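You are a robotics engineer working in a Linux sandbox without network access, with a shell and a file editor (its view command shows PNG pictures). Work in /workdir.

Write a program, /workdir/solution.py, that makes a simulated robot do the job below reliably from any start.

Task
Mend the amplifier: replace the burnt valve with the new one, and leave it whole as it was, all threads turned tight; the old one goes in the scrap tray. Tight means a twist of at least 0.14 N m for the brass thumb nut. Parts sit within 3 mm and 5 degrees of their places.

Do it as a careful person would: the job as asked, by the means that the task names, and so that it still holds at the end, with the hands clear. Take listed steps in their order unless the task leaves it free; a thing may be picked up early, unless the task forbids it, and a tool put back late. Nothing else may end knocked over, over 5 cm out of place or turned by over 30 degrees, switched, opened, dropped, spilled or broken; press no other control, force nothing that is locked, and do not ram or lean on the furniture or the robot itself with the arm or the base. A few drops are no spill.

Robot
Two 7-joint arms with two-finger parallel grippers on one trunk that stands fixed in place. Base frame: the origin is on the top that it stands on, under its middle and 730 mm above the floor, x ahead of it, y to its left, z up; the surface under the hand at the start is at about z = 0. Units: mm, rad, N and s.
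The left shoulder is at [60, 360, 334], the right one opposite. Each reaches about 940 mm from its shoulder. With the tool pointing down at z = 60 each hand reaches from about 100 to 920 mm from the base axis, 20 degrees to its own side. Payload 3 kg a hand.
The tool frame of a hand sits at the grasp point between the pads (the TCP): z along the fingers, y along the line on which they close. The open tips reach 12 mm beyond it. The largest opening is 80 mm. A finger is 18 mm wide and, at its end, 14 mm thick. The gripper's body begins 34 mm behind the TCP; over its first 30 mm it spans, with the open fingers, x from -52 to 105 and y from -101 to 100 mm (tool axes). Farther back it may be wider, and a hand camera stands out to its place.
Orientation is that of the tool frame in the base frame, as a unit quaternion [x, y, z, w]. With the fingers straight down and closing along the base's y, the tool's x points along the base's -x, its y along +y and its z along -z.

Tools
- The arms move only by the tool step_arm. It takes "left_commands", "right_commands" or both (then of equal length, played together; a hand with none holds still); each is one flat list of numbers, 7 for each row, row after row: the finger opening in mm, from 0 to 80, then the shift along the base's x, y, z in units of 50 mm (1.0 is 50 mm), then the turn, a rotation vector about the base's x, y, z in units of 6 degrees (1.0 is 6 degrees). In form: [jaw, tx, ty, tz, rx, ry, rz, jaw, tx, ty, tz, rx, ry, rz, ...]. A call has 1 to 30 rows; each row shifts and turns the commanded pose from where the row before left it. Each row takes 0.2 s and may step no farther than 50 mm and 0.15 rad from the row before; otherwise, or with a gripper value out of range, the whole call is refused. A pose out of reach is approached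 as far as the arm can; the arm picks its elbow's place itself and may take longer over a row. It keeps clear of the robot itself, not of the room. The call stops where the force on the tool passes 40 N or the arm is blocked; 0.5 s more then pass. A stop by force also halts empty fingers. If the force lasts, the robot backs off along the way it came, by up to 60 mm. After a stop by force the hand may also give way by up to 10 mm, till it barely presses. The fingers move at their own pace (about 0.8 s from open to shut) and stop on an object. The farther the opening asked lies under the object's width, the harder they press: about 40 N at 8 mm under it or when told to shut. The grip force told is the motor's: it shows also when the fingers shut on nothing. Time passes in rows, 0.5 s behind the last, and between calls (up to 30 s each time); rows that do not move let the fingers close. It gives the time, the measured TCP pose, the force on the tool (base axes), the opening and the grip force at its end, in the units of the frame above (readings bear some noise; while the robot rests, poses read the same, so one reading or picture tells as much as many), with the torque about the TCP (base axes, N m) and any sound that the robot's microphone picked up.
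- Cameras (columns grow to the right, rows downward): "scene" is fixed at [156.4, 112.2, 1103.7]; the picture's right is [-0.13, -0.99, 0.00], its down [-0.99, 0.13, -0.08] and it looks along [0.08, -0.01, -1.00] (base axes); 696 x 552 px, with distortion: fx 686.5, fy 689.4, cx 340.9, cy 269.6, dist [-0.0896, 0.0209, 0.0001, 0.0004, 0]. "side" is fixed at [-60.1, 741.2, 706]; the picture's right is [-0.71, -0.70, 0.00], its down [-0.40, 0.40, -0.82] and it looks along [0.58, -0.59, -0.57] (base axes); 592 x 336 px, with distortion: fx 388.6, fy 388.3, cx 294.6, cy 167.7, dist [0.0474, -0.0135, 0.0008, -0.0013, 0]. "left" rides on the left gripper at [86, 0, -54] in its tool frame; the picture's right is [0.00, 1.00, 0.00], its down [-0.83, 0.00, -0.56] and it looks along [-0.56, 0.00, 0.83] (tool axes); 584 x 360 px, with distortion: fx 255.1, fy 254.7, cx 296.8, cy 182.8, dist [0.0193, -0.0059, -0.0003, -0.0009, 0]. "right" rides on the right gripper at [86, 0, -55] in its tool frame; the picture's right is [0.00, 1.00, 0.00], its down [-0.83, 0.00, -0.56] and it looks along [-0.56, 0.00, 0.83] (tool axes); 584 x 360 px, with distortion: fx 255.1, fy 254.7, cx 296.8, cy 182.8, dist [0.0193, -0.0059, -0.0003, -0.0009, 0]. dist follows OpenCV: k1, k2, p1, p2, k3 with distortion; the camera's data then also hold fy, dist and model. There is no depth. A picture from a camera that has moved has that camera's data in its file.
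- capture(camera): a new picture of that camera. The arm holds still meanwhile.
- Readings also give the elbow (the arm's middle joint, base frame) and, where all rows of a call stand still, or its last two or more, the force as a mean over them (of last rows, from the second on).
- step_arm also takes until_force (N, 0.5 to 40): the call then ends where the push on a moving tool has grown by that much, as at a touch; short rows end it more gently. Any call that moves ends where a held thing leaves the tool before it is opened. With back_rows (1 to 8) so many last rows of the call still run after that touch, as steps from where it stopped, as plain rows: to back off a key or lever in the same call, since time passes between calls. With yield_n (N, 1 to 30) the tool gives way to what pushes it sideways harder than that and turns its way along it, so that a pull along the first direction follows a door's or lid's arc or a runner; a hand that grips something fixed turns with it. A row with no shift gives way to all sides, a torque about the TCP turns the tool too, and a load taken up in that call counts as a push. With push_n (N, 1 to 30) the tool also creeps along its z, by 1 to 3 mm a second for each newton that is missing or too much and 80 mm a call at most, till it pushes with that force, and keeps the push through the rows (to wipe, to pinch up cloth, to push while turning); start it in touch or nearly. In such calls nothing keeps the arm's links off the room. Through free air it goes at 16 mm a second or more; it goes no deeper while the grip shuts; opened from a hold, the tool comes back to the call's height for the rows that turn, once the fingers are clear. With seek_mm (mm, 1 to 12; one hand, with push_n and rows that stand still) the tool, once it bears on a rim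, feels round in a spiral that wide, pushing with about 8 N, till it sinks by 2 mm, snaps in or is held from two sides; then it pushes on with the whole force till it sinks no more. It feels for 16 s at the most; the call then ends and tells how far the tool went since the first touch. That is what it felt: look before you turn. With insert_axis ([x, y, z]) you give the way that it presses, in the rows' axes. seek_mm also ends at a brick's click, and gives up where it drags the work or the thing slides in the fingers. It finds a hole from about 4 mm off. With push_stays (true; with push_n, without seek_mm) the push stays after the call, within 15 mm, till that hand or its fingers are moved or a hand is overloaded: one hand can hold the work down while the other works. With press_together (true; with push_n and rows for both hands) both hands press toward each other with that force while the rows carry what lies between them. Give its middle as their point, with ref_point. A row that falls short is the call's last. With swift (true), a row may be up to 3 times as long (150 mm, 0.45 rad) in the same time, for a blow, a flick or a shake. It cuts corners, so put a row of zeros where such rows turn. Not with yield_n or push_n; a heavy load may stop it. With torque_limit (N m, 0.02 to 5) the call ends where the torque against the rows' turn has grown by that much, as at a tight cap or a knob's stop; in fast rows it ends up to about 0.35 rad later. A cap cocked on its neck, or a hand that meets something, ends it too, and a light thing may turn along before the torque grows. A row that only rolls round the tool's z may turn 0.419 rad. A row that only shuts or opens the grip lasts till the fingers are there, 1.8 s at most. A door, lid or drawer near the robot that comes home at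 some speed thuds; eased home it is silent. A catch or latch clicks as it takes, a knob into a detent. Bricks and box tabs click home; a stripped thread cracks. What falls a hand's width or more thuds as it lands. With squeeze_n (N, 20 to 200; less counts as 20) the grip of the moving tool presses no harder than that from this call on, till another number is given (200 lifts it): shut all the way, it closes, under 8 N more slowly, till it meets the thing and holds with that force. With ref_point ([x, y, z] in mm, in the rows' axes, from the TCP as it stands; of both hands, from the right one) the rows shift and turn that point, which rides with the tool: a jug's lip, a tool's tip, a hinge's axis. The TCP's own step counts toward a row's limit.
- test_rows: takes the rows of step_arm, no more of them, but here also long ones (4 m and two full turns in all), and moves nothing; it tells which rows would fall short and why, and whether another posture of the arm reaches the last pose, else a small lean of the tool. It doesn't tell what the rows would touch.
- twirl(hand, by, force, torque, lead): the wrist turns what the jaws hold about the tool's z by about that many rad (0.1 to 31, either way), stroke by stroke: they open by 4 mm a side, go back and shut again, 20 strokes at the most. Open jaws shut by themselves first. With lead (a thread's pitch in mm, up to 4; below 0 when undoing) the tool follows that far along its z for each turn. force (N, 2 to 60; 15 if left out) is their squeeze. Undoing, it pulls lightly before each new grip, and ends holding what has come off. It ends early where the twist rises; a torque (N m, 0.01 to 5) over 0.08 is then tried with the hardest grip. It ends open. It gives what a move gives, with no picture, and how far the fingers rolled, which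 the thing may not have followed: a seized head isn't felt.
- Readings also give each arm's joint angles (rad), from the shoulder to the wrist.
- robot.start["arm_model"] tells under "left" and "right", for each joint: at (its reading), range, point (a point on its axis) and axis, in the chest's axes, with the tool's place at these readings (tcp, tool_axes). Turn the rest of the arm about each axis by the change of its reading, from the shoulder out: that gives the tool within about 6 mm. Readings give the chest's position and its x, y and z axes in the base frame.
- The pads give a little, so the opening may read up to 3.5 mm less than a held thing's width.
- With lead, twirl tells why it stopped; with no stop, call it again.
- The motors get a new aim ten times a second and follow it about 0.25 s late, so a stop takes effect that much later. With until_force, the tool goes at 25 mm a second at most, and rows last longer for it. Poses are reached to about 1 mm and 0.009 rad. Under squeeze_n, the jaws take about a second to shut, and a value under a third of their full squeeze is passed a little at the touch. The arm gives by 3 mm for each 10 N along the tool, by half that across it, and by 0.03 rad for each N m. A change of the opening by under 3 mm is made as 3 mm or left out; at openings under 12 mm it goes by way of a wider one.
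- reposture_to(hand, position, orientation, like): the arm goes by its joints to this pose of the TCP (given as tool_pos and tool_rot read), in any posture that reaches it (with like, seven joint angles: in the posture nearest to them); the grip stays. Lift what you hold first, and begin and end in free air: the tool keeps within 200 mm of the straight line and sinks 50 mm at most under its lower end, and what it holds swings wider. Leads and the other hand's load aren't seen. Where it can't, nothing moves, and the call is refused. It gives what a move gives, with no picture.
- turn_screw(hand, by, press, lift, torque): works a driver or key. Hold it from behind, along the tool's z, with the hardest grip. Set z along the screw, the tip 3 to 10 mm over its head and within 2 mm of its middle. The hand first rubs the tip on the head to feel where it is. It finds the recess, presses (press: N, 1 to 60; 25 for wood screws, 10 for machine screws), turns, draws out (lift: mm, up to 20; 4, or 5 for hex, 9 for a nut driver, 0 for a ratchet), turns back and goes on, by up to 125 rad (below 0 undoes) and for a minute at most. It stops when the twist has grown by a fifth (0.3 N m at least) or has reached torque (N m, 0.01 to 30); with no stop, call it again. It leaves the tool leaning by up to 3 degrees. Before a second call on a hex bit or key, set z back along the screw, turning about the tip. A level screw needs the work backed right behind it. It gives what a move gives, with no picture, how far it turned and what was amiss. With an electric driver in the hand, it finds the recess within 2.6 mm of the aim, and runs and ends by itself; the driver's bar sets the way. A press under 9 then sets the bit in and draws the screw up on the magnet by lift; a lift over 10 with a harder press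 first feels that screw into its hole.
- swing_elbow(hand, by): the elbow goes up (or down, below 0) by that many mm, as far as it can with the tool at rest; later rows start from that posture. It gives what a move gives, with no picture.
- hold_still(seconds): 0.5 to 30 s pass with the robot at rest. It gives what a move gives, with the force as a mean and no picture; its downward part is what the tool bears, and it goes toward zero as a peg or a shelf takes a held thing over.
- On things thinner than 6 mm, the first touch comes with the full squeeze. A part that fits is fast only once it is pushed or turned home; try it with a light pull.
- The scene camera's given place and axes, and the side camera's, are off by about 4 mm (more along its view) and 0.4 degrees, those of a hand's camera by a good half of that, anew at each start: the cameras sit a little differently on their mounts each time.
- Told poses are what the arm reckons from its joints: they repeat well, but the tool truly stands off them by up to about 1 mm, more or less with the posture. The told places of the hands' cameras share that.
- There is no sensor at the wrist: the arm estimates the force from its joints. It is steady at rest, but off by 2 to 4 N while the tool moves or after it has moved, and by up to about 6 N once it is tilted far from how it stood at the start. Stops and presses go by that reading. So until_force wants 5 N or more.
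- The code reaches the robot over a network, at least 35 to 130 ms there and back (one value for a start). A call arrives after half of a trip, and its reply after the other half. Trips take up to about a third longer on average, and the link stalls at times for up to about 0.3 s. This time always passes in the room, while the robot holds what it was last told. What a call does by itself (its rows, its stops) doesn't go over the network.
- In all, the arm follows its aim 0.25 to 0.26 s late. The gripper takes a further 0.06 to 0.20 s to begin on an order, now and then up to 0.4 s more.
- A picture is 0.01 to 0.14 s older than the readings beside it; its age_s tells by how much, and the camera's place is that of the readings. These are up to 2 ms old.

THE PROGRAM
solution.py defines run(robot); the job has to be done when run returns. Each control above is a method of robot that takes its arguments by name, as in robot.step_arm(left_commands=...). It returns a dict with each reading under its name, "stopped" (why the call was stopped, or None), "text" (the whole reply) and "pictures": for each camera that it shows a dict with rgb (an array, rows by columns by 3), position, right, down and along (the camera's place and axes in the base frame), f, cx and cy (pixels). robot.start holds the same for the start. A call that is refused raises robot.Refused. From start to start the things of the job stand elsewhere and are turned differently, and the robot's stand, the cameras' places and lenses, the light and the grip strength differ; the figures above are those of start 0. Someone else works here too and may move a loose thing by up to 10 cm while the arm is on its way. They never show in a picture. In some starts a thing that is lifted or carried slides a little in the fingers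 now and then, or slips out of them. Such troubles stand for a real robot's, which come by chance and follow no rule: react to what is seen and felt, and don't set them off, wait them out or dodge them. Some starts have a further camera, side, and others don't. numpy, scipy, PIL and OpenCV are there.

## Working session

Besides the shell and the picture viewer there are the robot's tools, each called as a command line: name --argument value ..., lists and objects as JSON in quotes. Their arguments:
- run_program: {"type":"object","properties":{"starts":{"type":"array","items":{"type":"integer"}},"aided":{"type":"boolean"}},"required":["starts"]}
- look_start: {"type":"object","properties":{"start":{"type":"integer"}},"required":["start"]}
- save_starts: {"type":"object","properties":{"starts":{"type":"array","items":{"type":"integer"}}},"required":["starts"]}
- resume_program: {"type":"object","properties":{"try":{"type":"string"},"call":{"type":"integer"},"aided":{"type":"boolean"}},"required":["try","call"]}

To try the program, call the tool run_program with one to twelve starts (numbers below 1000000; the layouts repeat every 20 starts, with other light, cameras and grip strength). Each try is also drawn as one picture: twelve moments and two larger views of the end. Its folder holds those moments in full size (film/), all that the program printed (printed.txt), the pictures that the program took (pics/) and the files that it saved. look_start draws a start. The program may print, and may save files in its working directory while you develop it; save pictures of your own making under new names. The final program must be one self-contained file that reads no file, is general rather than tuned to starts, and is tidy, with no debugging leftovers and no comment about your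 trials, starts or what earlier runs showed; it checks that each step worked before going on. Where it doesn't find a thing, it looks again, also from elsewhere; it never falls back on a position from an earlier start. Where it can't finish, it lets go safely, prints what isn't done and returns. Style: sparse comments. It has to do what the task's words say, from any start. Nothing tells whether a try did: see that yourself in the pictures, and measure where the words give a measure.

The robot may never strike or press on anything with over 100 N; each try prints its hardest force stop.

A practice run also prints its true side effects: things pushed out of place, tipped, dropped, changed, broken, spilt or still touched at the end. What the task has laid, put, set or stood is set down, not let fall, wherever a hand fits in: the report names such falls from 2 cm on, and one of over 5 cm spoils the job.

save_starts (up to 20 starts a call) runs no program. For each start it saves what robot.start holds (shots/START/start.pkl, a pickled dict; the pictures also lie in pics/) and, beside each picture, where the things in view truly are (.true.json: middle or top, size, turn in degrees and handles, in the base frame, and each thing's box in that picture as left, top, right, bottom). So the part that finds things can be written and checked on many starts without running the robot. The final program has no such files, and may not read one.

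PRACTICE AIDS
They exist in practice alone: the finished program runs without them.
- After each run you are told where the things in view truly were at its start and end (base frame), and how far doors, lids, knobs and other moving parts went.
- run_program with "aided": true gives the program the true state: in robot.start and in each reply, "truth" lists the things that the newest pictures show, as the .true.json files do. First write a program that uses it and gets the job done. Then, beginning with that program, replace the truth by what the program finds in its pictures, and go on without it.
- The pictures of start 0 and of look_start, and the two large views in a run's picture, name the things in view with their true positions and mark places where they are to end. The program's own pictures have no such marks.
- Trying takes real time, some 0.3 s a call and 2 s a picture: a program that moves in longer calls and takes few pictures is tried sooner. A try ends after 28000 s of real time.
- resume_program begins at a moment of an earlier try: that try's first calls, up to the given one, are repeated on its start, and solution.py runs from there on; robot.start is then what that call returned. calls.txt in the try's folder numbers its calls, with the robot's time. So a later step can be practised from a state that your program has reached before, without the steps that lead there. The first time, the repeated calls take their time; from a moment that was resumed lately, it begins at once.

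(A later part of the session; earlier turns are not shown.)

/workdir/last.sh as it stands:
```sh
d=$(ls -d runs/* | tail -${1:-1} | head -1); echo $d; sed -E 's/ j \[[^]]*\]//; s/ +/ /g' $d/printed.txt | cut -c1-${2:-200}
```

resume_program --try "020_start0" --call 324 --aided true

```text
start 0: the program ran to its end; ended at 425 s after 37 calls; force stops 0; side effects: none; picture: runs/022_start0/film.png
truly, at the start (base frame, mm): valve cage middle [352.0, 125.0, 117.0], turned -90.0 degrees; new valve middle [389.0, 397.0, 25.0], turned -123.0 degrees; output valve middle [352.0, 125.0, 93.0], turned -90.0 degrees; rectifier valve middle [352.0, 69.0, 90.0], turned -90.0 degrees; valve shield middle [352.0, 181.0, 98.0], turned -90.0 degrees; brass thumb nut middle [352.0, 249.0, 70.0], turned -90.0 degrees; brass thumb nut middle [352.0, 1.0, 70.0], turned -90.0 degrees; scrap tray top [439.0, -165.0, 14.0], turned -90.0 degrees; leaflet middle [604.0, 125.0, 143.0], turned -90.0 degrees; scrap tray middle [439.0, -165.0, 24.0], turned -90.0 degrees; amplifier chassis middle [385.0, 125.0, 66.0], turned -90.0 degrees
truly, at the end (base frame, mm): valve cage middle [245.0, -165.0, 67.0], turned -90.0 degrees; new valve middle [354.0, 180.0, 88.0], turned -90.0 degrees; output valve middle [353.0, 125.0, 93.0], turned -90.0 degrees; rectifier valve middle [353.0, 69.0, 90.0], turned -90.0 degrees; valve shield middle [353.0, 181.0, 98.0], turned -90.0 degrees; brass thumb nut middle [386.0, 256.0, 67.0], turned -8.0 degrees; brass thumb nut middle [383.0, -6.0, 67.0], turned -67.0 degrees; burnt valve middle [433.0, -167.0, 28.0], turned -156.0 degrees; amplifier chassis middle [386.0, 125.0, 66.0], turned -90.0 degrees; blue job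 board middle [440.0, 125.0, 13.0], turned -90.0 degrees; leaflet middle [604.0, 125.0, 143.0], turned -90.0 degrees; scrap tray middle [439.0, -165.0, 24.0], turned -90.0 degrees
.07, 0.16, 0.02] op 39.5 27.8 j [ 0.8   0.49  0.28  1.97 -0.2   0.71 -0.36] ['stopped in row 4 (right hand): the force on the tool changed']
T [('valve shi', [354.0, 181.0, 105.0], -90.0, 0), ('new valve', [354.0, 180.0, 88.0], -90.0, 2)]
(2, 0)
407.2 r move cmd [355. 181. 129.] at [356.  180.5 129. ] rerr 0.14 F [0.3, 1.4, 1.3] T [-0.1, -0.17, 0.1] op 39.5 28.0 j [ 0.8   0.49  0.28  1.96 -0.21  0.71 -0.37] ['stopped in row 4 (right hand): the force on the tool changed']
T [('valve shi', [356.0, 181.0, 105.0], -90.0, 0), ('new valve', [354.0, 180.0, 88.0], -90.0, 2)]
(0, 2.5)
410.6 r move cmd [353.  183.5 128.9] at [354.4 183.8 128.9] rerr 0.18 F [-0.1, 1.3, 0.4] T [-0.05, -0.05, 0.11] op 39.5 27.8 j [ 0.8   0.5   0.28  1.96 -0.21  0.71 -0.36] ['stopped in row 4 (right hand): the force on the tool changed']
T [('valve shi', [354.0, 184.0, 105.0], -90.0, 1), ('new valve', [354.0, 180.0, 88.0], -90.0, 2)]
419.4 r seek cmd [352.5 180.5 121.9] at [352.5 180.5 121.9] rerr 0.00 F [-0.6, 0.2, 2.8] T [0.13, -0.28, 0.09] op 39.5 27.7 j [ 0.81  0.51  0.28  1.97 -0.23  0.7  -0.35] ['the right tool went since the first touch: [-2.9, 1.3, -7.1]', 'heard: snap', 'stopped in row 3 (right hand): it sank and bears again, or i']
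T [('valve shi', [353.0, 181.0, 98.0], -90.0, 0), ('new valve', [354.0, 180.0, 88.0], -90.0, 2)]
420.3 r move cmd [352.5 180.5 119.9] at [352.5 180.5 121.9] rerr 0.00 F [-1.4, -1.1, 5.7] T [0.11, -0.24, 0.11] op 39.5 27.5 j [ 0.81  0.51  0.28  1.97 -0.23  0.7  -0.35] 
421.1 r move cmd [352.5 180.5 117.9] at [352.5 180.8 121.9] rerr 0.00 F [-1.9, -1.7, 9.9] T [0.05, -0.22, 0.1] op 39.5 28.2 j [ 0.81  0.51  0.28  1.97 -0.23  0.7  -0.35] 
421.8 r move cmd [352.5 180.5 115.9] at [352.5 180.9 121.9] rerr 0.00 F [-3.0, -4.6, 14.5] T [0.05, -0.17, 0.09] op 39.5 28.2 j [ 0.81  0.51  0.28  1.97 -0.23  0.7  -0.35] 
422.6 r move cmd [352.5 180.5 121.9] at [352.5 180.9 121.9] rerr 0.16 F [-0.4, 0.2, 1.7] T [0.18, -0.26, 0.12] op 39.5 28.2 j [ 0.81  0.51  0.28  1.97 -0.23  0.7  -0.35] 
423.8 r grip cmd [352.5 180.5 121.9] at [352.5 180.8 121.8] rerr 0.16 F [-0.4, -0.9, 0.7] T [0.27, -0.27, 0.07] op 56.5 0.1 j [ 0.81  0.51  0.28  1.97 -0.23  0.7  -0.35] 
424.9 r move cmd [352.5 180.5 181.9] at [352.9 179.7 181.9] rerr 0.16 F [1.7, -0.1, 0.6] T [0.09, -0.02, 0.08] op 56.5 0.0 j [ 0.78  0.4   0.32  1.96 -0.18  0.81 -0.38] 
T [('valve shi', [353.0, 181.0, 98.0], -90.0, 0), ('new valve', [354.0, 180.0, 88.0], -90.0, 2), ('amplifier', [386.0, 125.0, 66.0], -90.0, 0)]
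```

```bash
cd /workdir; ./last.sh 1 300; tail -1 runs/022_start0/calls.txt
```

```text
runs/022_start0
382.9 l move cmd [353.9 179.7 114. ] at [354.6 178.8 114.3] rerr 0.39 F [4.9, -3.2, 2.0] T [0.24, 0.18, 0.21] op 26.2 39.4 
383.9 l grip cmd [353.9 179.7 114. ] at [353.6 179.4 112.8] rerr 0.71 F [-0.2, -1.0, 0.1] T [0.06, 0.13, 0.11] op 40.1 0.1 
384.9 l move cmd [353.9 179.7 184. ] at [353.5 180. 183.3] rerr 0.46 F [0.2, -1.3, -2.1] T [0.21, 0.1, -0.1] op 40.1 0.2 
T [('new valve', [354.0, 180.0, 88.0], -90.0, 2)]
T [('valve shi', [354.0, 181.0, 162.0], -90.0, 0)]
(0, 0)
403.7 r move cmd [353. 181. 129.] at [354.2 180.8 129. ] rerr 0.14 F [1.5, 0.5, 1.7] T [-0.07, 0.16, 0.02] op 39.5 27.8 ['stopped in row 4 (right hand): the force on the tool changed']
T [('valve shi', [354.0, 181.0, 105.0], -90.0, 0), ('new valve', [354.0, 180.0, 88.0], -90.0, 2)]
(2, 0)
407.2 r move cmd [355. 181. 129.] at [356. 180.5 129. ] rerr 0.14 F [0.3, 1.4, 1.3] T [-0.1, -0.17, 0.1] op 39.5 28.0 ['stopped in row 4 (right hand): the force on the tool changed']
T [('valve shi', [356.0, 181.0, 105.0], -90.0, 0), ('new valve', [354.0, 180.0, 88.0], -90.0, 2)]
(0, 2.5)
410.6 r move cmd [353. 183.5 128.9] at [354.4 183.8 128.9] rerr 0.18 F [-0.1, 1.3, 0.4] T [-0.05, -0.05, 0.11] op 39.5 27.8 ['stopped in row 4 (right hand): the force on the tool changed']
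T [('valve shi', [354.0, 184.0, 105.0], -90.0, 1), ('new valve', [354.0, 180.0, 88.0], -90.0, 2)]
419.4 r seek cmd [352.5 180.5 121.9] at [352.5 180.5 121.9] rerr 0.00 F [-0.6, 0.2, 2.8] T [0.13, -0.28, 0.09] op 39.5 27.7 ['the right tool went since the first touch: [-2.9, 1.3, -7.1]', 'heard: snap', 'stopped in row 3 (right hand): it sank and bears again, or i']
T [('valve shi', [353.0, 181.0, 98.0], -90.0, 0), ('new valve', [354.0, 180.0, 88.0], -90.0, 2)]
420.3 r move cmd [352.5 180.5 119.9] at [352.5 180.5 121.9] rerr 0.00 F [-1.4, -1.1, 5.7] T [0.11, -0.24, 0.11] op 39.5 27.5 
421.1 r move cmd [352.5 180.5 117.9] at [352.5 180.8 121.9] rerr 0.00 F [-1.9, -1.7, 9.9] T [0.05, -0.22, 0.1] op 39.5 28.2 
421.8 r move cmd [352.5 180.5 115.9] at [352.5 180.9 121.9] rerr 0.00 F [-3.0, -4.6, 14.5] T [0.05, -0.17, 0.09] op 39.5 28.2 
422.6 r move cmd [352.5 180.5 121.9] at [352.5 180.9 121.9] rerr 0.16 F [-0.4, 0.2, 1.7] T [0.18, -0.26, 0.12] op 39.5 28.2 
423.8 r grip cmd [352.5 180.5 121.9] at [352.5 180.8 121.8] rerr 0.16 F [-0.4, -0.9, 0.7] T [0.27, -0.27, 0.07] op 56.5 0.1 
424.9 r move cmd [352.5 180.5 181.9] at [352.9 179.7 181.9] rerr 0.16 F [1.7, -0.1, 0.6] T [0.09, -0.02, 0.08] op 56.5 0.0 
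T [('valve shi', [353.0, 181.0, 98.0], -90.0, 0), ('new valve', [354.0, 180.0, 88.0], -90.0, 2), ('amplifier', [386.0, 125.0, 66.0], -90.0, 0)]
361 424.9 s capture
```

```bash
cd /workdir; ls; cat lib0.py; cat geo.py; cat last.sh; ls runs
```

```text
body.py
geo.py
kin.py
last.sh
lib0.py
mont.py
pics
runs
shots
side.py
solution.py
srch.py
start0
t.py
v
import numpy as np, cv2, pickle
from scipy.spatial.transform import Rotation as Rot
np.set_printoptions(precision=2, suppress=True, linewidth=220)
DOWN = np.diag([-1.0, 1.0, -1.0])
Z = np.array([0,0,1.]); QUIET=[False]
def rz(d): return Rot.from_euler('z', d, degrees=True).as_matrix()
def ry(d): return Rot.from_euler('y', d, degrees=True).as_matrix()
def rx(d): return Rot.from_euler('x', d, degrees=True).as_matrix()
def lean(psi, t): return rz(psi-180)@ry(-t)@DOWN
def truth(robot, name):
    return [t for t in robot.start['truth'] if t['name']==name and 'centre' in t]
class Arm:
    def __init__(s, robot, side, st):
        s.r, s.side, s.st = robot, side, st
        s.jaw = 0.0 if s.get('grip_force')>5 else min(80,s.get('opening'))
        s.sync()
    def sync(s): s.p, s.Rc = s.pos, s.R
    def get(s, k): return s.st['last'][s.side+'_'+k]
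    @property
    def pos(s): return np.array(s.get('tool_pos'), float)
    @property
    def R(s): return Rot.from_quat(s.get('tool_rot')).as_matrix()
    def call(s, name, **kw):
        o = getattr(s.r, name)(**kw)
        s.st['last'] = {**s.st['last'], **o}
        return o
    def log(s, tag, o):
        extra=[l for l in o['text'].split('\n') if not l.startswith(('left_','right_','chest','time_s','left joints','right joints'))]
        if not QUIET[0] or extra: print('%.1f'%o['time_s'], s.side[0], tag, 'cmd', s.p, 'at', s.pos, 'rerr %.2f'%np.degrees(Rot.from_matrix(s.Rc@s.R.T).magnitude()), 'F', s.get('force'), 'T', s.get('torque'), 'op', s.get('opening'), s.get('grip_force'), 'j', np.array(s.get('joint angles')), [e[:60] for e in extra if not e.startswith("stops so")] or "")
    def path(s, pts, tag='path', **kw):
        for i in range(0, len(pts), 30):
            rows=[]; line=[(s.p,s.Rc)]
            for jaw,p,R in pts[i:i+30]:
                rows+=[jaw,*((p-s.p)/50),*(Rot.from_matrix(R@s.Rc.T).as_rotvec()/np.radians(6))]
                s.p,s.Rc,s.jaw=np.array(p,float),R,jaw; line.append((s.p,R))
            o=s.call('step_arm', **{s.side+'_commands':[float(x) for x in rows]}, **kw)
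            if o['stopped']:
                if "row's line" in o['stopped']:
                    k=int(o['stopped'].split('row ')[1].split()[0].strip(':'))
                    (a,Ra),(b,Rb)=line[k-1],line[k]; d=b-a
                    if np.linalg.norm(d)>1e-6: s.p=a+d*((s.pos-a)@d)/(d@d)
                    else: s.p=a
                    s.Rc=Rb if np.allclose(Ra,Rb) else s.R
                else: s.sync()
                break
            if 'out of reach' in o['text']: s.sync(); break
        s.log(tag,o)
        if 'out of reach' in o['text'] or (o['stopped'] and not ({'until_force','torque_limit','seek_mm','push_n'}&set(kw))): raise SystemExit('halt')
        return o
    def line(s, p, R, jaw, step=40, ang=0.13, p0=None, R0=None):
        p0=s.p if p0 is None else p0; R0=s.Rc if R0 is None else R0
        d=np.asarray(p,float)-p0; w=Rot.from_matrix(R@R0.T).as_rotvec()
        n=int(max(1,np.ceil(np.linalg.norm(d)/step),np.ceil(np.linalg.norm(w)/ang)))
        return [(jaw,p0+d*k/n,Rot.from_rotvec(w*k/n).as_matrix()@R0) for k in range(1,n+1)]
    def move(s, p=None, R=None, jaw=None, step=40, ang=0.13, **kw):
        return s.path(s.line(s.p if p is None else p, s.Rc if R is None else R, s.jaw if jaw is None else jaw, step, ang), 'move', **kw)
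    def by(s, d, **kw): return s.move(s.p+d, **kw)
    def grip(s, jaw, **kw): return s.path([(jaw,s.p,s.Rc)], 'grip', **kw)
    def still(s, n=3, **kw): return s.path([(s.jaw,s.p,s.Rc)]*n, 'still', **kw)
    def shot(s, name=None, cam=None):
        cam = cam or s.side
        o = s.call('capture', camera=cam)
        p = o['pictures'][cam]
        if name:
            cv2.imwrite(name+'.png', p['rgb'][..., ::-1])
            pickle.dump({**p, 'tcp': s.pos, 'R': s.R, 'truth': o.get('truth')}, open(name+'.pkl', 'wb'))
        return p
    def look(s, target, dist, R, **kw):
        along = R@np.array([-0.562,0,0.827])
        cam = np.asarray(target,float)-dist*along
        return s.move(cam-R@np.array([86,0,-54.5]), R, **kw)
def now(st,name):
    return [t for t in st['last']['truth'] if t['name']==name and 'centre' in t]
def over(s,phi,t=36): return lean(180-s*(90-phi),t)@rz(180)
def roll(arm,nut,R,sense,cycles):
    v=R[:,1]; u=-R[:,2]*[1,1,0]; u/=np.linalg.norm(u); c=nut+2*u
    arm.move(nut,R,jaw=32); arm.grip(24)
    pts=[(24,c-sense*np.cross(Z,v)*7,R)]
    for cyc in range(cycles):
        for sg in (1,-1):
            d=-sg*v; tang=sense*np.cross(Z,sg*v)
            pts+=[(24,c-tang*7+d*3.7,R),(24,c+tang*7+d*3.7,R)]
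    arm.path(pts+[(24,pts[-1][1]-d*3.7,R),(24,nut,R)],'roll')
import numpy as np, cv2, pickle, json
def load(f):
    if f.endswith('.pkl'): return pickle.load(open(f,'rb'))
    p=json.load(open(f[:-4]+'.json')); p['rgb']=cv2.imread(f)[...,::-1].copy(); return p
def KR(p):
    K=np.array([[p['f'],0,p['cx']],[0,p.get('fy',p['f']),p['cy']],[0,0,1.]])
    return K,np.array([p['right'],p['down'],p['along']],float),np.array(p['position'],float),np.array(p.get('dist',np.zeros(5)),float)
def ray(p,uv):
    K,R,c,d=KR(p)
    n=cv2.undistortPoints(np.array(uv,float).reshape(-1,1,2),K,d).reshape(-1,2)
    v=np.c_[n,np.ones(len(n))]@R
    return c,v/np.linalg.norm(v,axis=1,keepdims=True)
def onz(p,uv,z):
    c,v=ray(p,uv); return c+v*((z-c[2])/v[:,2])[:,None]
def proj(p,X):
    K,R,c,d=KR(p)
    Y=(np.array(X,float).reshape(-1,3)-c)@R.T
    return cv2.projectPoints(Y,np.zeros(3),np.zeros(3),K,d)[0].reshape(-1,2)
def tri(obs):
    A=np.zeros((3,3));b=np.zeros(3)
    for p,uv in obs:
        c,v=ray(p,uv);M=np.eye(3)-np.outer(v[0],v[0]);A+=M;b+=M@c
    X=np.linalg.solve(A,b)
    return X.round(1),[np.round(proj(p,X)[0]-uv,1) for p,uv in obs]
def ortho(p,c,half,z,res=4):
    g=np.arange(-half*res,half*res+1)/res
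    X=np.stack(np.broadcast_arrays(c[0]+g[:,None],c[1]+g[None,:],z),-1)
    uv=proj(p,X).reshape(len(g),len(g),2).astype(np.float32)
    return cv2.remap(p['rgb'],uv[...,0],uv[...,1],cv2.INTER_CUBIC)
d=$(ls -d runs/* | tail -${1:-1} | head -1); echo $d; sed -E 's/ j \[[^]]*\]//; s/ +/ /g' $d/printed.txt | cut -c1-${2:-200}
002_start0
003_start0
003_start3
004_start0
005_start0
006_start0
007_start0
008_start0
009_start0
010_start0
011_start0
012_start0
013_start0
014_start0
015_start0
016_start0
017_start0
018_start0
019_start0
020_start0
021_start0
022_start0
```

```bash
cd /workdir; cat body.py; cat kin.py; cat mont.py; cat side.py; ls runs/022_start0 runs/022_start0/* | head -80
```

```text
def run(robot):
    st = {'last': dict(robot.start)}
    L, Rr = Arm(robot,'left',st), Arm(robot,'right',st)
    y0=125
    def tell(*names): print('T',[(t['name'][:9],t['centre'],t['yaw'],t['tilt']) for n in names for t in now(st,n)])
    A=L
    A.p=np.array([353.9,179.7,111.5]); A.by(Z*2.5); A.grip(40); A.by(Z*70); A.shot('a'); tell('new valve')
    QUIET[0]=True
    A.by(Z*100); A.move([340,y0+520,450],DOWN,jaw=80)
    A=Rr; R=rz(90)@DOWN
    A.move([400,-59,300],R,jaw=56); A.move([399,-59,130]); A.shot('s0'); A.move([399.3,-59.3,72],step=20); A.grip(0,squeeze_n=30); A.move([399.3,-59.3,215]); A.move([353,181,215]); A.move([353,181,185]); A.shot('s1'); tell('valve shield')
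    for d in ((0,0),(2,0),(0,2.5)):
        print(d); A.move([353+d[0],181+d[1],140],step=15); A.move([*A.p[:2],116],until_force=5,step=5); A.shot(); tell('valve shield','new valve')
        A.move([*A.p[:2],140],step=5)
    A.move([355,179,133])
    o=A.path([(0,A.p,A.Rc)]*3,'seek',push_n=12,seek_mm=4); A.sync(); A.shot('s2'); tell('valve shield','new valve')
    QUIET[0]=False
    for i in range(3): A.by(-Z*2)
    A.by(Z*6); A.grip(56); A.by(Z*60); A.shot('s3'); tell('valve shield','new valve','amplifier chassis')
import numpy as np, pickle
from scipy.spatial.transform import Rotation as Rot
from scipy.optimize import least_squares
from lib0 import *
S=pickle.load(open('/workdir/shots/0/start.pkl','rb'))
def rot(a,t):
    K=np.array([[0,-a[2],a[1]],[a[2],0,-a[0]],[-a[1],a[0],0]]); return np.eye(3)+np.sin(t)*K+(1-np.cos(t))*K@K
class Kin:
    def __init__(s,side):
        m=S['arm_model'][side]; o=np.array(S['chest position'])
        s.at=np.array(m['at']); s.lo,s.hi=np.array(m['range']).T; s.pt=np.array(m['point'])+o
        s.ax=np.array(m['axis']); s.ax/=np.linalg.norm(s.ax,axis=1)[:,None]; s.tcp=np.array(m['tcp'])+o; s.R=np.array(m['tool_axes']).T
    def fk(s,q):
        R=np.eye(3);t=np.zeros(3);P=[];A=[]
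        for i in range(7):
            P.append(R@s.pt[i]+t);A.append(R@s.ax[i])
            Q=rot(s.ax[i],q[i]-s.at[i]); t=t+R@(s.pt[i]-Q@s.pt[i]); R=R@Q
        return R@s.tcp+t,R@s.R,np.array(P),np.array(A)
    def ik(s,p,R,q0,push=0.0,it=60):
        q=np.array(q0,float)
        for k in range(it):
            x,Rc,P,A=s.fk(q)
            e=np.r_[(p-x)/300,Rot.from_matrix(R@Rc.T).as_rotvec()]
            J=np.r_[np.cross(A,x-P).T/300,A.T]
            Ji=J.T@np.linalg.inv(J@J.T+1e-4*np.eye(6))
            d=Ji@e
            if push and k<it-10:
                g=np.exp(-(q-s.lo)/.2)-np.exp(-(s.hi-q)/.2)
                d+=(np.eye(7)-Ji@J)@g*push
            d*=min(1,.3/max(np.abs(d).max(),1e-9))
            q=np.clip(q+d,s.lo,s.hi)
            if not push and np.abs(e).max()<1e-4: break
        return q,np.abs(e).max()
    def margin(s,q): return np.minimum(q-s.lo,s.hi-q)
import sys,cv2,numpy as np
# usage: mont.py out cols scale files...
out,cols,sc=sys.argv[1],int(sys.argv[2]),float(sys.argv[3])
ims=[]
for f in sys.argv[4:]:
    im=cv2.imread(f)
    im=cv2.resize(im,None,fx=sc,fy=sc,interpolation=cv2.INTER_CUBIC if sc>1 else cv2.INTER_AREA)
    cv2.putText(im,'/'.join(f.split('/')[-2:])[:-4],(5,15),0,0.45,(0,255,255),1)
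    ims.append(im)
h=max(i.shape[0] for i in ims);w=max(i.shape[1] for i in ims)
ims=[cv2.copyMakeBorder(i,0,h-i.shape[0],0,w-i.shape[1],0) for i in ims]
while len(ims)%cols: ims.append(np.zeros_like(ims[0]))
cv2.imwrite(out,np.vstack([np.hstack(ims[r:r+cols]) for r in range(0,len(ims),cols)]))
from geo import *
import sys
def sideview(p,c,half=22,z0=56,z1=92,res=8):
    r=np.array(p['right']); r[2]=0; r/=np.linalg.norm(r)
    a=np.arange(-half,half,1/res); z=np.arange(z1,z0,-1/res)
    X=np.array([c[0],c[1],0])+a[None,:,None]*r+z[:,None,None]*np.array([0,0,1.])
    uv=proj(p,X).reshape(len(z),len(a),2).astype(np.float32)
    im=cv2.remap(p['rgb'],uv[...,0],uv[...,1],cv2.INTER_CUBIC)[...,::-1].copy()
    for zz in range(int(z0//5*5+5),int(z1),5):
        y=int((z1-zz)*res); cv2.line(im,(0,y),(15,y),(0,255,0),1); cv2.putText(im,str(zz),(16,y+4),0,.35,(0,255,0))
    cv2.line(im,(half*res,0),(half*res,10),(0,255,0),1)
    return im
def sheet(ims,cols,out='v/m.png'):
    h=max(i.shape[0] for i in ims);w=max(i.shape[1] for i in ims)
    ims=[cv2.copyMakeBorder(i,0,h-i.shape[0],0,w-i.shape[1],0) for i in ims]
    while len(ims)%cols: ims.append(ims[0]*0)
    cv2.imwrite(out,np.vstack([np.hstack(ims[i:i+cols]) for i in range(0,len(ims),cols)]))
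runs/022_start0/a.pkl
runs/022_start0/a.png
runs/022_start0/calls.txt
runs/022_start0/film.png
runs/022_start0/printed.txt
runs/022_start0/s0.pkl
runs/022_start0/s0.png
runs/022_start0/s1.pkl
runs/022_start0/s1.png
runs/022_start0/s2.pkl
runs/022_start0/s2.png
runs/022_start0/s3.pkl
runs/022_start0/s3.png
runs/022_start0/solution.py

runs/022_start0:
a.pkl
a.png
calls.txt
film
film.png
pics
printed.txt
s0.pkl
s0.png
s1.pkl
s1.png
s2.pkl
s2.png
s3.pkl
s3.png
solution.py

runs/022_start0/film:
00_377s.png
01_377s.png
02_398s.png
03_398s.png
04_398s.png
05_398s.png
06_419s.png
07_419s.png
08_419s.png
09_419s.png
10_425s.png
11_425s.png

runs/022_start0/pics:
379_left.json
379_left.png
384_right.json
384_right.png
391_right.json
391_right.png
394_right.json
394_right.png
398_right.json
398_right.png
402_right.json
402_right.png
407_right.json
407_right.png
414_right.json
414_right.png
```

View /workdir/start0/pics/000_scene.png

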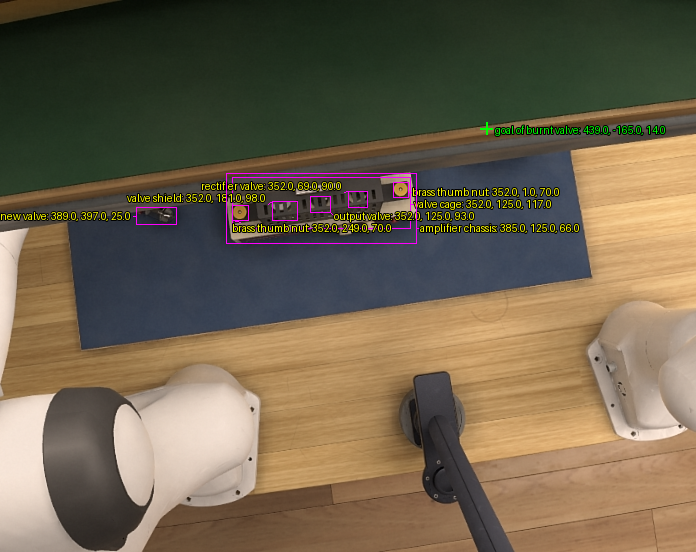

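View /workdir/runs/022_start0/film.png

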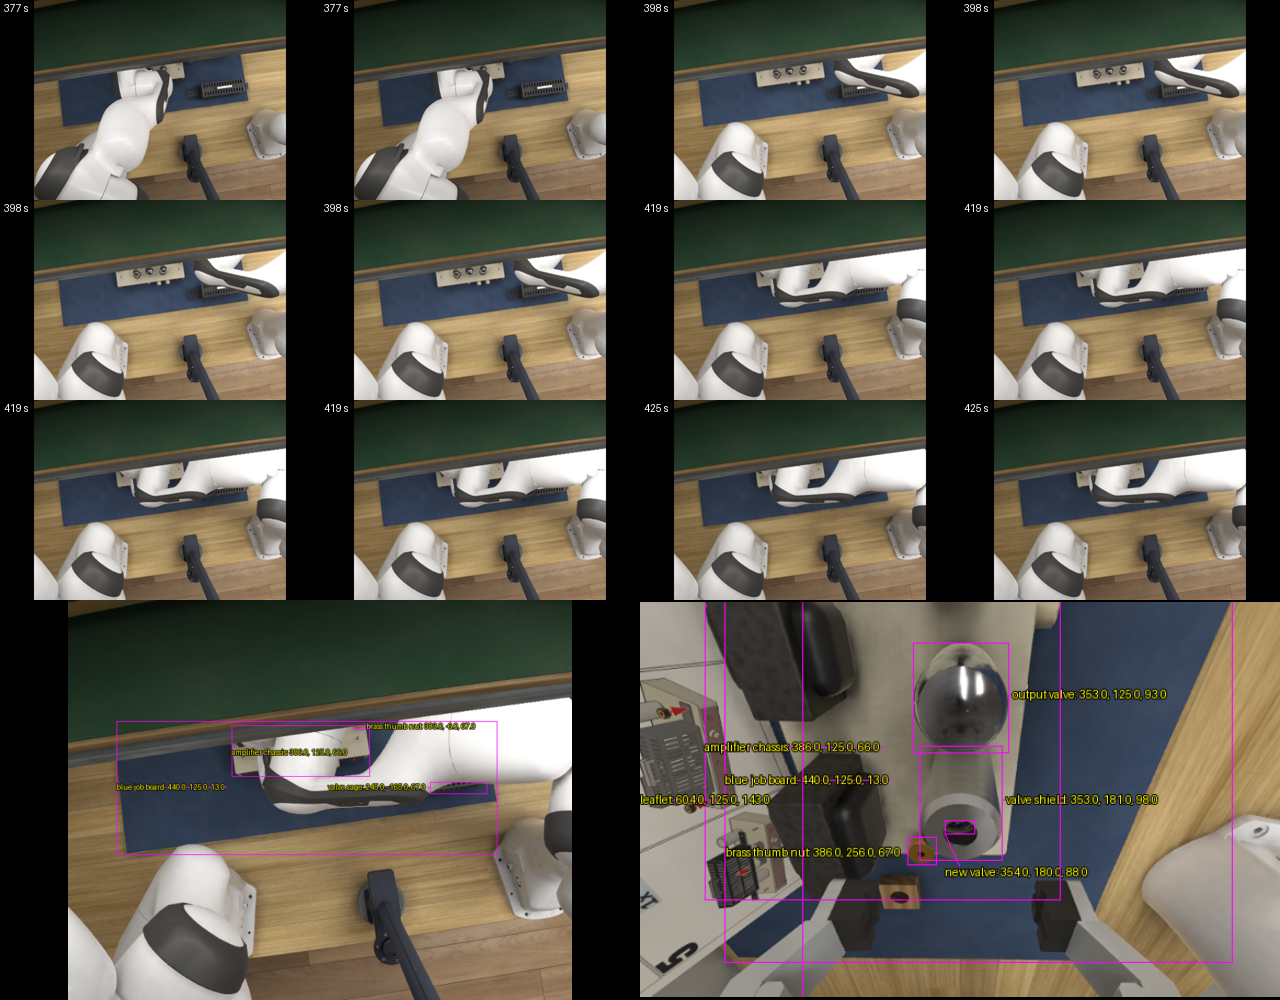

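```bash
cd /workdir; cat runs/022_start0/calls.txt | cut -c1-150 | sed -n '1,30p;340,365p'; for r in runs/01* runs/02*; do echo $r $(ls $r/*.pkl 2>/dev/null | xargs -n1 basename 2>/dev/null | sed 's/.pkl//' | tr '\n' ' '); done
```

```text
1 1.6 s step_arm
2 3.8 s step_arm
3 7.9 s step_arm
4 8.0 s capture
5 9.2 s step_arm
6 9.2 s capture
7 10.0 s step_arm
8 10.1 s capture
9 11.1 s step_arm
10 11.1 s capture
11 12.3 s step_arm
12 12.4 s capture
13 13.6 s step_arm
14 15.7 s step_arm
15 15.8 s capture
16 17.2 s step_arm
17 18.2 s step_arm
18 23.5 s step_arm
19 23.5 s capture
20 24.5 s step_arm
21 25.5 s step_arm
22 30.6 s step_arm
23 30.7 s capture
24 31.7 s step_arm
25 32.6 s step_arm
26 38.0 s step_arm
27 38.3 s capture
28 39.2 s step_arm
29 40.2 s step_arm
30 45.4 s step_arm
340 402.3 s step_arm
341 403.7 s step_arm
342 403.8 s capture
343 404.9 s step_arm
344 405.7 s step_arm
345 407.2 s step_arm
346 407.2 s capture
347 408.4 s step_arm
348 409.1 s step_arm
349 410.6 s step_arm
350 410.6 s capture
351 411.8 s step_arm
352 412.6 s step_arm
353 419.4 s step_arm
354 419.5 s capture
355 420.3 s step_arm
356 421.1 s step_arm
357 421.8 s step_arm
358 422.6 s step_arm
359 423.8 s step_arm
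360 424.9 s step_arm
361 424.9 s capture
runs/010_start0 b0 b1 b2 b3 c0 c1 c2 c3 c4 c4s c5 h-1_0 h-1_20 h-1_20b h1_0 h1_20 h1_20b n-1_0 n-1_15 n-1_150 n-1_40 n-1_a n-1_b n1_0 n1_15 n1_150 n1_40 n1_a n1_b p-1 p1 r-1_0 r-1_1 r-1_2 r-1_3 r-1_4 r-1_5 r-1_6 r-1_7 r-1_8 r1_0 r1_1 r1_2 r1_3 r1_4 r1_5 r1_6 r1_7 r1_8
runs/011_start0 p1a p1b p1c p1d
runs/012_start0 c0 c00 c1 c2 c3 c3b c4 c4s n-1_0 n-1_150 n-1_40 n-1_a n-1_b p-1a p-1b p-1c p-1d r-1_0 r-1_1 r-1_2 r-1_3 r-1_4
runs/013_start0 b0 b1 b2 b3 b4 b5 b6 c0 c2 c4 c5
runs/014_start0 b1 b2 b3 b4 b5 b6 b7 s0 s1 s2
runs/015_start0 a0 b4 b6 b7 k0 k1 s0 s2 t0 t1 t1s t2 t3
runs/016_start0 blk v0 v1 v2 v3 v4 v5 w0 w1 w2 w3 w4 w5 w5s
runs/017_start0 i0 i1 i2 i3 i4 i5 i6 i7-120 i7-180 i7-60 j0 j1 j2 j3 j4 j5 j6 j7
runs/018_start0 g0 g1 g2 g3 g4 g5 j0 j1 j2 j3 j4 j5 j6 k
runs/019_start0 j0 j1 j2 j3 k
runs/020_start0
runs/021_start0
runs/022_start0 a s0 s1 s2 s3
```

```bash
cd /workdir; for r in 010 011 012 013; do echo "=== $r"; sed -n '/^def run/,$p' runs/${r}_start0/solution.py; done
```

```text
=== 010
def run(robot):
    st = {'last': dict(robot.start)}
    L, Rr = Arm(robot,'left',st), Arm(robot,'right',st)
    c = np.array(truth(robot,'valve cage')[0]['centre']); y0=c[1]
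    def nuts(): print('NUT',[(t['centre'],t['yaw']) for t in now(st,'brass thumb nut')])
    for arm, other, s in ((Rr,L,1),(L,Rr,-1)):
        other.move([400,s*480,420], DOWN)
        nut = np.array([c[0]+.3,y0+s*124,80.5])
        arm.move([400,y0,330], DOWN)
        arm.move(nut+[0,0,150], over(s,35)); arm.shot(f'n{s}_150')
        arm.move(nut+[0,0,40], over(s,35),jaw=32); arm.shot(f'n{s}_40')
        arm.move(nut+[0,0,15], over(s,35)); arm.shot(f'n{s}_15')
        a,b=(20,50) if s>0 else (50,20)
        arm.move(nut, over(s,35), step=8); arm.shot(f'n{s}_0')
        arm.move(nut, over(s,a)); arm.shot(f'n{s}_a')
        arm.grip(0,squeeze_n=35); arm.move(nut, over(s,b),ang=.07); arm.shot(f'n{s}_b'); nuts()
        for it in range(9):
            roll(arm,nut,over(s,25),1,5 if it<4 else 2); nut[2]=min(84.5,nut[2]+.9)
            arm.shot(f'r{s}_{it}'); nuts()
            if it>=3:
                arm.grip(0,squeeze_n=25); z0=arm.pos[2]; arm.by(Z*3)
                if arm.pos[2]-z0>2: break
                arm.move(nut)
        arm.shot(f'h{s}_0'); zz=z0
        arm.by(Z*20); arm.shot(f'h{s}_20')
        u=-arm.Rc[:,2]*[1,1,0]; u/=np.linalg.norm(u)
        arm.by(u*20); arm.shot(f'h{s}_20b')
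        arm.by(Z*40)
        arm.move(arm.p*[0,1,1]+[240,0,0])
        spot=np.array([240,y0-20-(s<0)*70,zz-68+10])
        R=lean(90 if s>0 else 270,36)@rz(180)
        arm.move(spot+Z*130,R); arm.move(spot+Z*15); arm.move(spot-Z*3,until_force=5,step=5); arm.grip(40); arm.by(Z*30); arm.shot(f'p{s}'); nuts()
        arm.by(Z*200); arm.move([400,y0,350],DOWN,jaw=80)
    L.move([400,480,420], DOWN)
    R=rz(90)@DOWN
    Rr.move([400,y0,350],DOWN); Rr.move([c[0],y0,260],R,jaw=40); Rr.shot('c0'); Rr.move([c[0],y0,200]); Rr.shot('c1'); Rr.move([c[0],y0,171],step=10); Rr.shot('c2')
    Rr.grip(0,squeeze_n=200); Rr.shot('c3'); Rr.by(Z*20,step=5); Rr.still(); Rr.by(Z*85,step=15); Rr.shot('c4'); Rr.shot('c4s','side')
    Rr.move([400,y0-290,276],step=25); Rr.move([560,y0-370,276],step=25);Rr.move([560,y0-370,135],step=25); Rr.move([560,y0-370,116],until_force=6,step=5); Rr.grip(40); Rr.by(Z*60); Rr.shot('c5')
    Rr.move([400,-400,400],DOWN)
    L.move([400,y0,330],DOWN); L.shot('b0')
    L.move([400,y0+56,220]); L.shot('b1')
    L.move([352,y0+56,190]); L.shot('b2')
    L.move([352,y0+56,150]); L.shot('b3')
=== 011
def run(robot):
    st = {'last': dict(robot.start)}
    L, Rr = Arm(robot,'left',st), Arm(robot,'right',st)
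    y0=125
    def nuts(): print('NUT',[(t['centre'],t['yaw']) for t in now(st,'brass thumb nut')])
    def park(arm,s,zz):
        arm.by(Z*14)
        spot=np.array([384,y0+s*131,zz-8])
        arm.move([*spot[:2],arm.p[2]],step=15); arm.move(spot+Z*5,step=10); arm.move(spot-Z*3,until_force=5,step=4); arm.shot(f'p{s}a'); arm.grip(28); arm.shot(f'p{s}b'); arm.by(Z*40); arm.shot(f'p{s}c'); nuts()
        arm.by(Z*100); arm.shot(f'p{s}d')
    park(Rr,1,84.2)
    Rr.move([400,y0,330],DOWN,jaw=80); Rr.move([400,-300,400]); Rr.move([389,-550,430])
    arm,s=L,-1
    nut = np.array([352.5,y0+s*124,80.5])
    arm.move([400,y0,330], DOWN)
    arm.move(nut+[0,0,150], over(s,35)); arm.shot(f'n{s}_150')
    arm.move(nut+[0,0,40], over(s,35),jaw=32); arm.shot(f'n{s}_40')
    arm.move(nut, over(s,35), step=10); arm.shot(f'n{s}_0')
    arm.move(nut, over(s,50)); arm.shot(f'n{s}_a')
    arm.grip(0,squeeze_n=35); arm.move(nut, over(s,20),ang=.07); arm.shot(f'n{s}_b'); nuts()
    QUIET[0]=True
    for it in range(9):
        roll(arm,nut,over(s,25),1,6); nut[2]=min(84.5,nut[2]+.9)
        arm.shot(f'r{s}_{it}'); nuts()
        if it>=3:
            arm.grip(0,squeeze_n=25); z0=arm.pos[2]; arm.by(Z*3)
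            if arm.pos[2]-z0>2: break
            arm.move(nut)
    QUIET[0]=False
    park(arm,s,z0)
    R=rz(90)@DOWN
    L.move([400,y0,330],DOWN,jaw=40); L.shot('c00'); L.move([352,y0,260],R,jaw=40); L.shot('c0'); L.move([352,y0,200]); L.shot('c1'); L.move([352,y0,171],step=10); L.shot('c2')
    L.grip(0,squeeze_n=200); L.shot('c3'); L.by(Z*20,step=5); L.still(); L.shot('c3b'); L.by(Z*85,step=15); L.shot('c4'); L.shot('c4s','side')
=== 012
def run(robot):
    st = {'last': dict(robot.start)}
    L, Rr = Arm(robot,'left',st), Arm(robot,'right',st)
    y0=125
    def nuts(): print('NUT',[(t['centre'],t['yaw']) for t in now(st,'brass thumb nut')])
    def park(arm,s,zz):
        arm.by(Z*14)
        spot=np.array([384,y0+s*131,zz-8])
        arm.move([*spot[:2],arm.p[2]],step=15); arm.move(spot+Z*5,step=10); arm.move(spot-Z*3,until_force=5,step=4); arm.shot(f'p{s}a'); arm.grip(28); arm.shot(f'p{s}b'); arm.by(Z*40); arm.shot(f'p{s}c'); nuts()
        arm.by(Z*100); arm.shot(f'p{s}d')
    L.move([340,y0+520,450],DOWN)
    Rr.move([400,y0,330],DOWN,jaw=80); Rr.move([400,-300,400]); Rr.move([400,-520,430])
    arm,s=L,-1
    nut = np.array([352.5,y0+s*124,80.5])
    arm.move([400,y0,330], DOWN)
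    arm.move(nut+[0,0,150], over(s,35)); arm.shot(f'n{s}_150')
    arm.move(nut+[0,0,40], over(s,35),jaw=32); arm.shot(f'n{s}_40')
    arm.move(nut, over(s,35), step=10); arm.shot(f'n{s}_0')
    arm.move(nut, over(s,50)); arm.shot(f'n{s}_a')
    arm.grip(0,squeeze_n=35); arm.move(nut, over(s,20),ang=.07); arm.shot(f'n{s}_b'); nuts()
    QUIET[0]=True
    for it in range(9):
        roll(arm,nut,over(s,25),1,6); nut[2]=min(84.5,nut[2]+.9)
        arm.shot(f'r{s}_{it}'); nuts()
        if it>=3:
            arm.grip(0,squeeze_n=25); z0=arm.pos[2]; arm.by(Z*3)
            if arm.pos[2]-z0>2: break
            arm.move(nut)
    QUIET[0]=False
    park(arm,s,z0)
    R=rz(90)@DOWN
    L.move([400,y0,330],DOWN,jaw=40); L.shot('c00'); L.move([352,y0,260],R,jaw=40); L.shot('c0'); L.move([352,y0,200]); L.shot('c1'); L.move([352,y0,171],step=10); L.shot('c2')
    L.grip(0,squeeze_n=200); L.shot('c3'); L.by(Z*20,step=5); L.still(); L.shot('c3b'); L.by(Z*85,step=15); L.shot('c4'); L.shot('c4s','side')
=== 013
def run(robot):
    st = {'last': dict(robot.start)}
    L, Rr = Arm(robot,'left',st), Arm(robot,'right',st)
    y0=125
    def tell(*names): print('T',[(t['name'][:9],t['centre'],t['yaw'],t['tilt']) for n in names for t in now(st,n)])
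    R=rz(-90)@DOWN
    L.move([352.5,y0,260],R,jaw=40); L.shot('c0'); L.move([352.5,y0,200]); L.move([352.5,y0,171],step=10); L.shot('c2')
    L.grip(0,squeeze_n=200); L.by(Z*20,step=5); L.by(Z*75,step=15); L.shot('c4')
    L.move([250,y0-40,266],step=25); L.move([245,y0-290,266],step=25); L.move([245,y0-290,130],step=25); L.move([245,y0-290,116],until_force=6,step=5); L.grip(40); L.by(Z*60); L.shot('c5'); tell('valve cage')
    L.by(Z*100); L.move([400,y0,300],DOWN,jaw=80); L.shot('b0')
    L.look([352,y0+56,100],200,DOWN); L.shot('b1')
    L.move([352.5,y0+56,190],DOWN); L.shot('b2')
    L.move([352.5,y0+56,190],R,jaw=60); L.shot('b3')
    L.move([352.5,y0+56,150]); L.shot('b4')
    L.move([352.5,y0+56,122],step=10); L.shot('b5')
    L.grip(0,squeeze_n=30)
    for i in range(6): L.by(Z*3); 
    L.shot('b6'); tell('valve shield','amplifier chassis','burnt valve')
```

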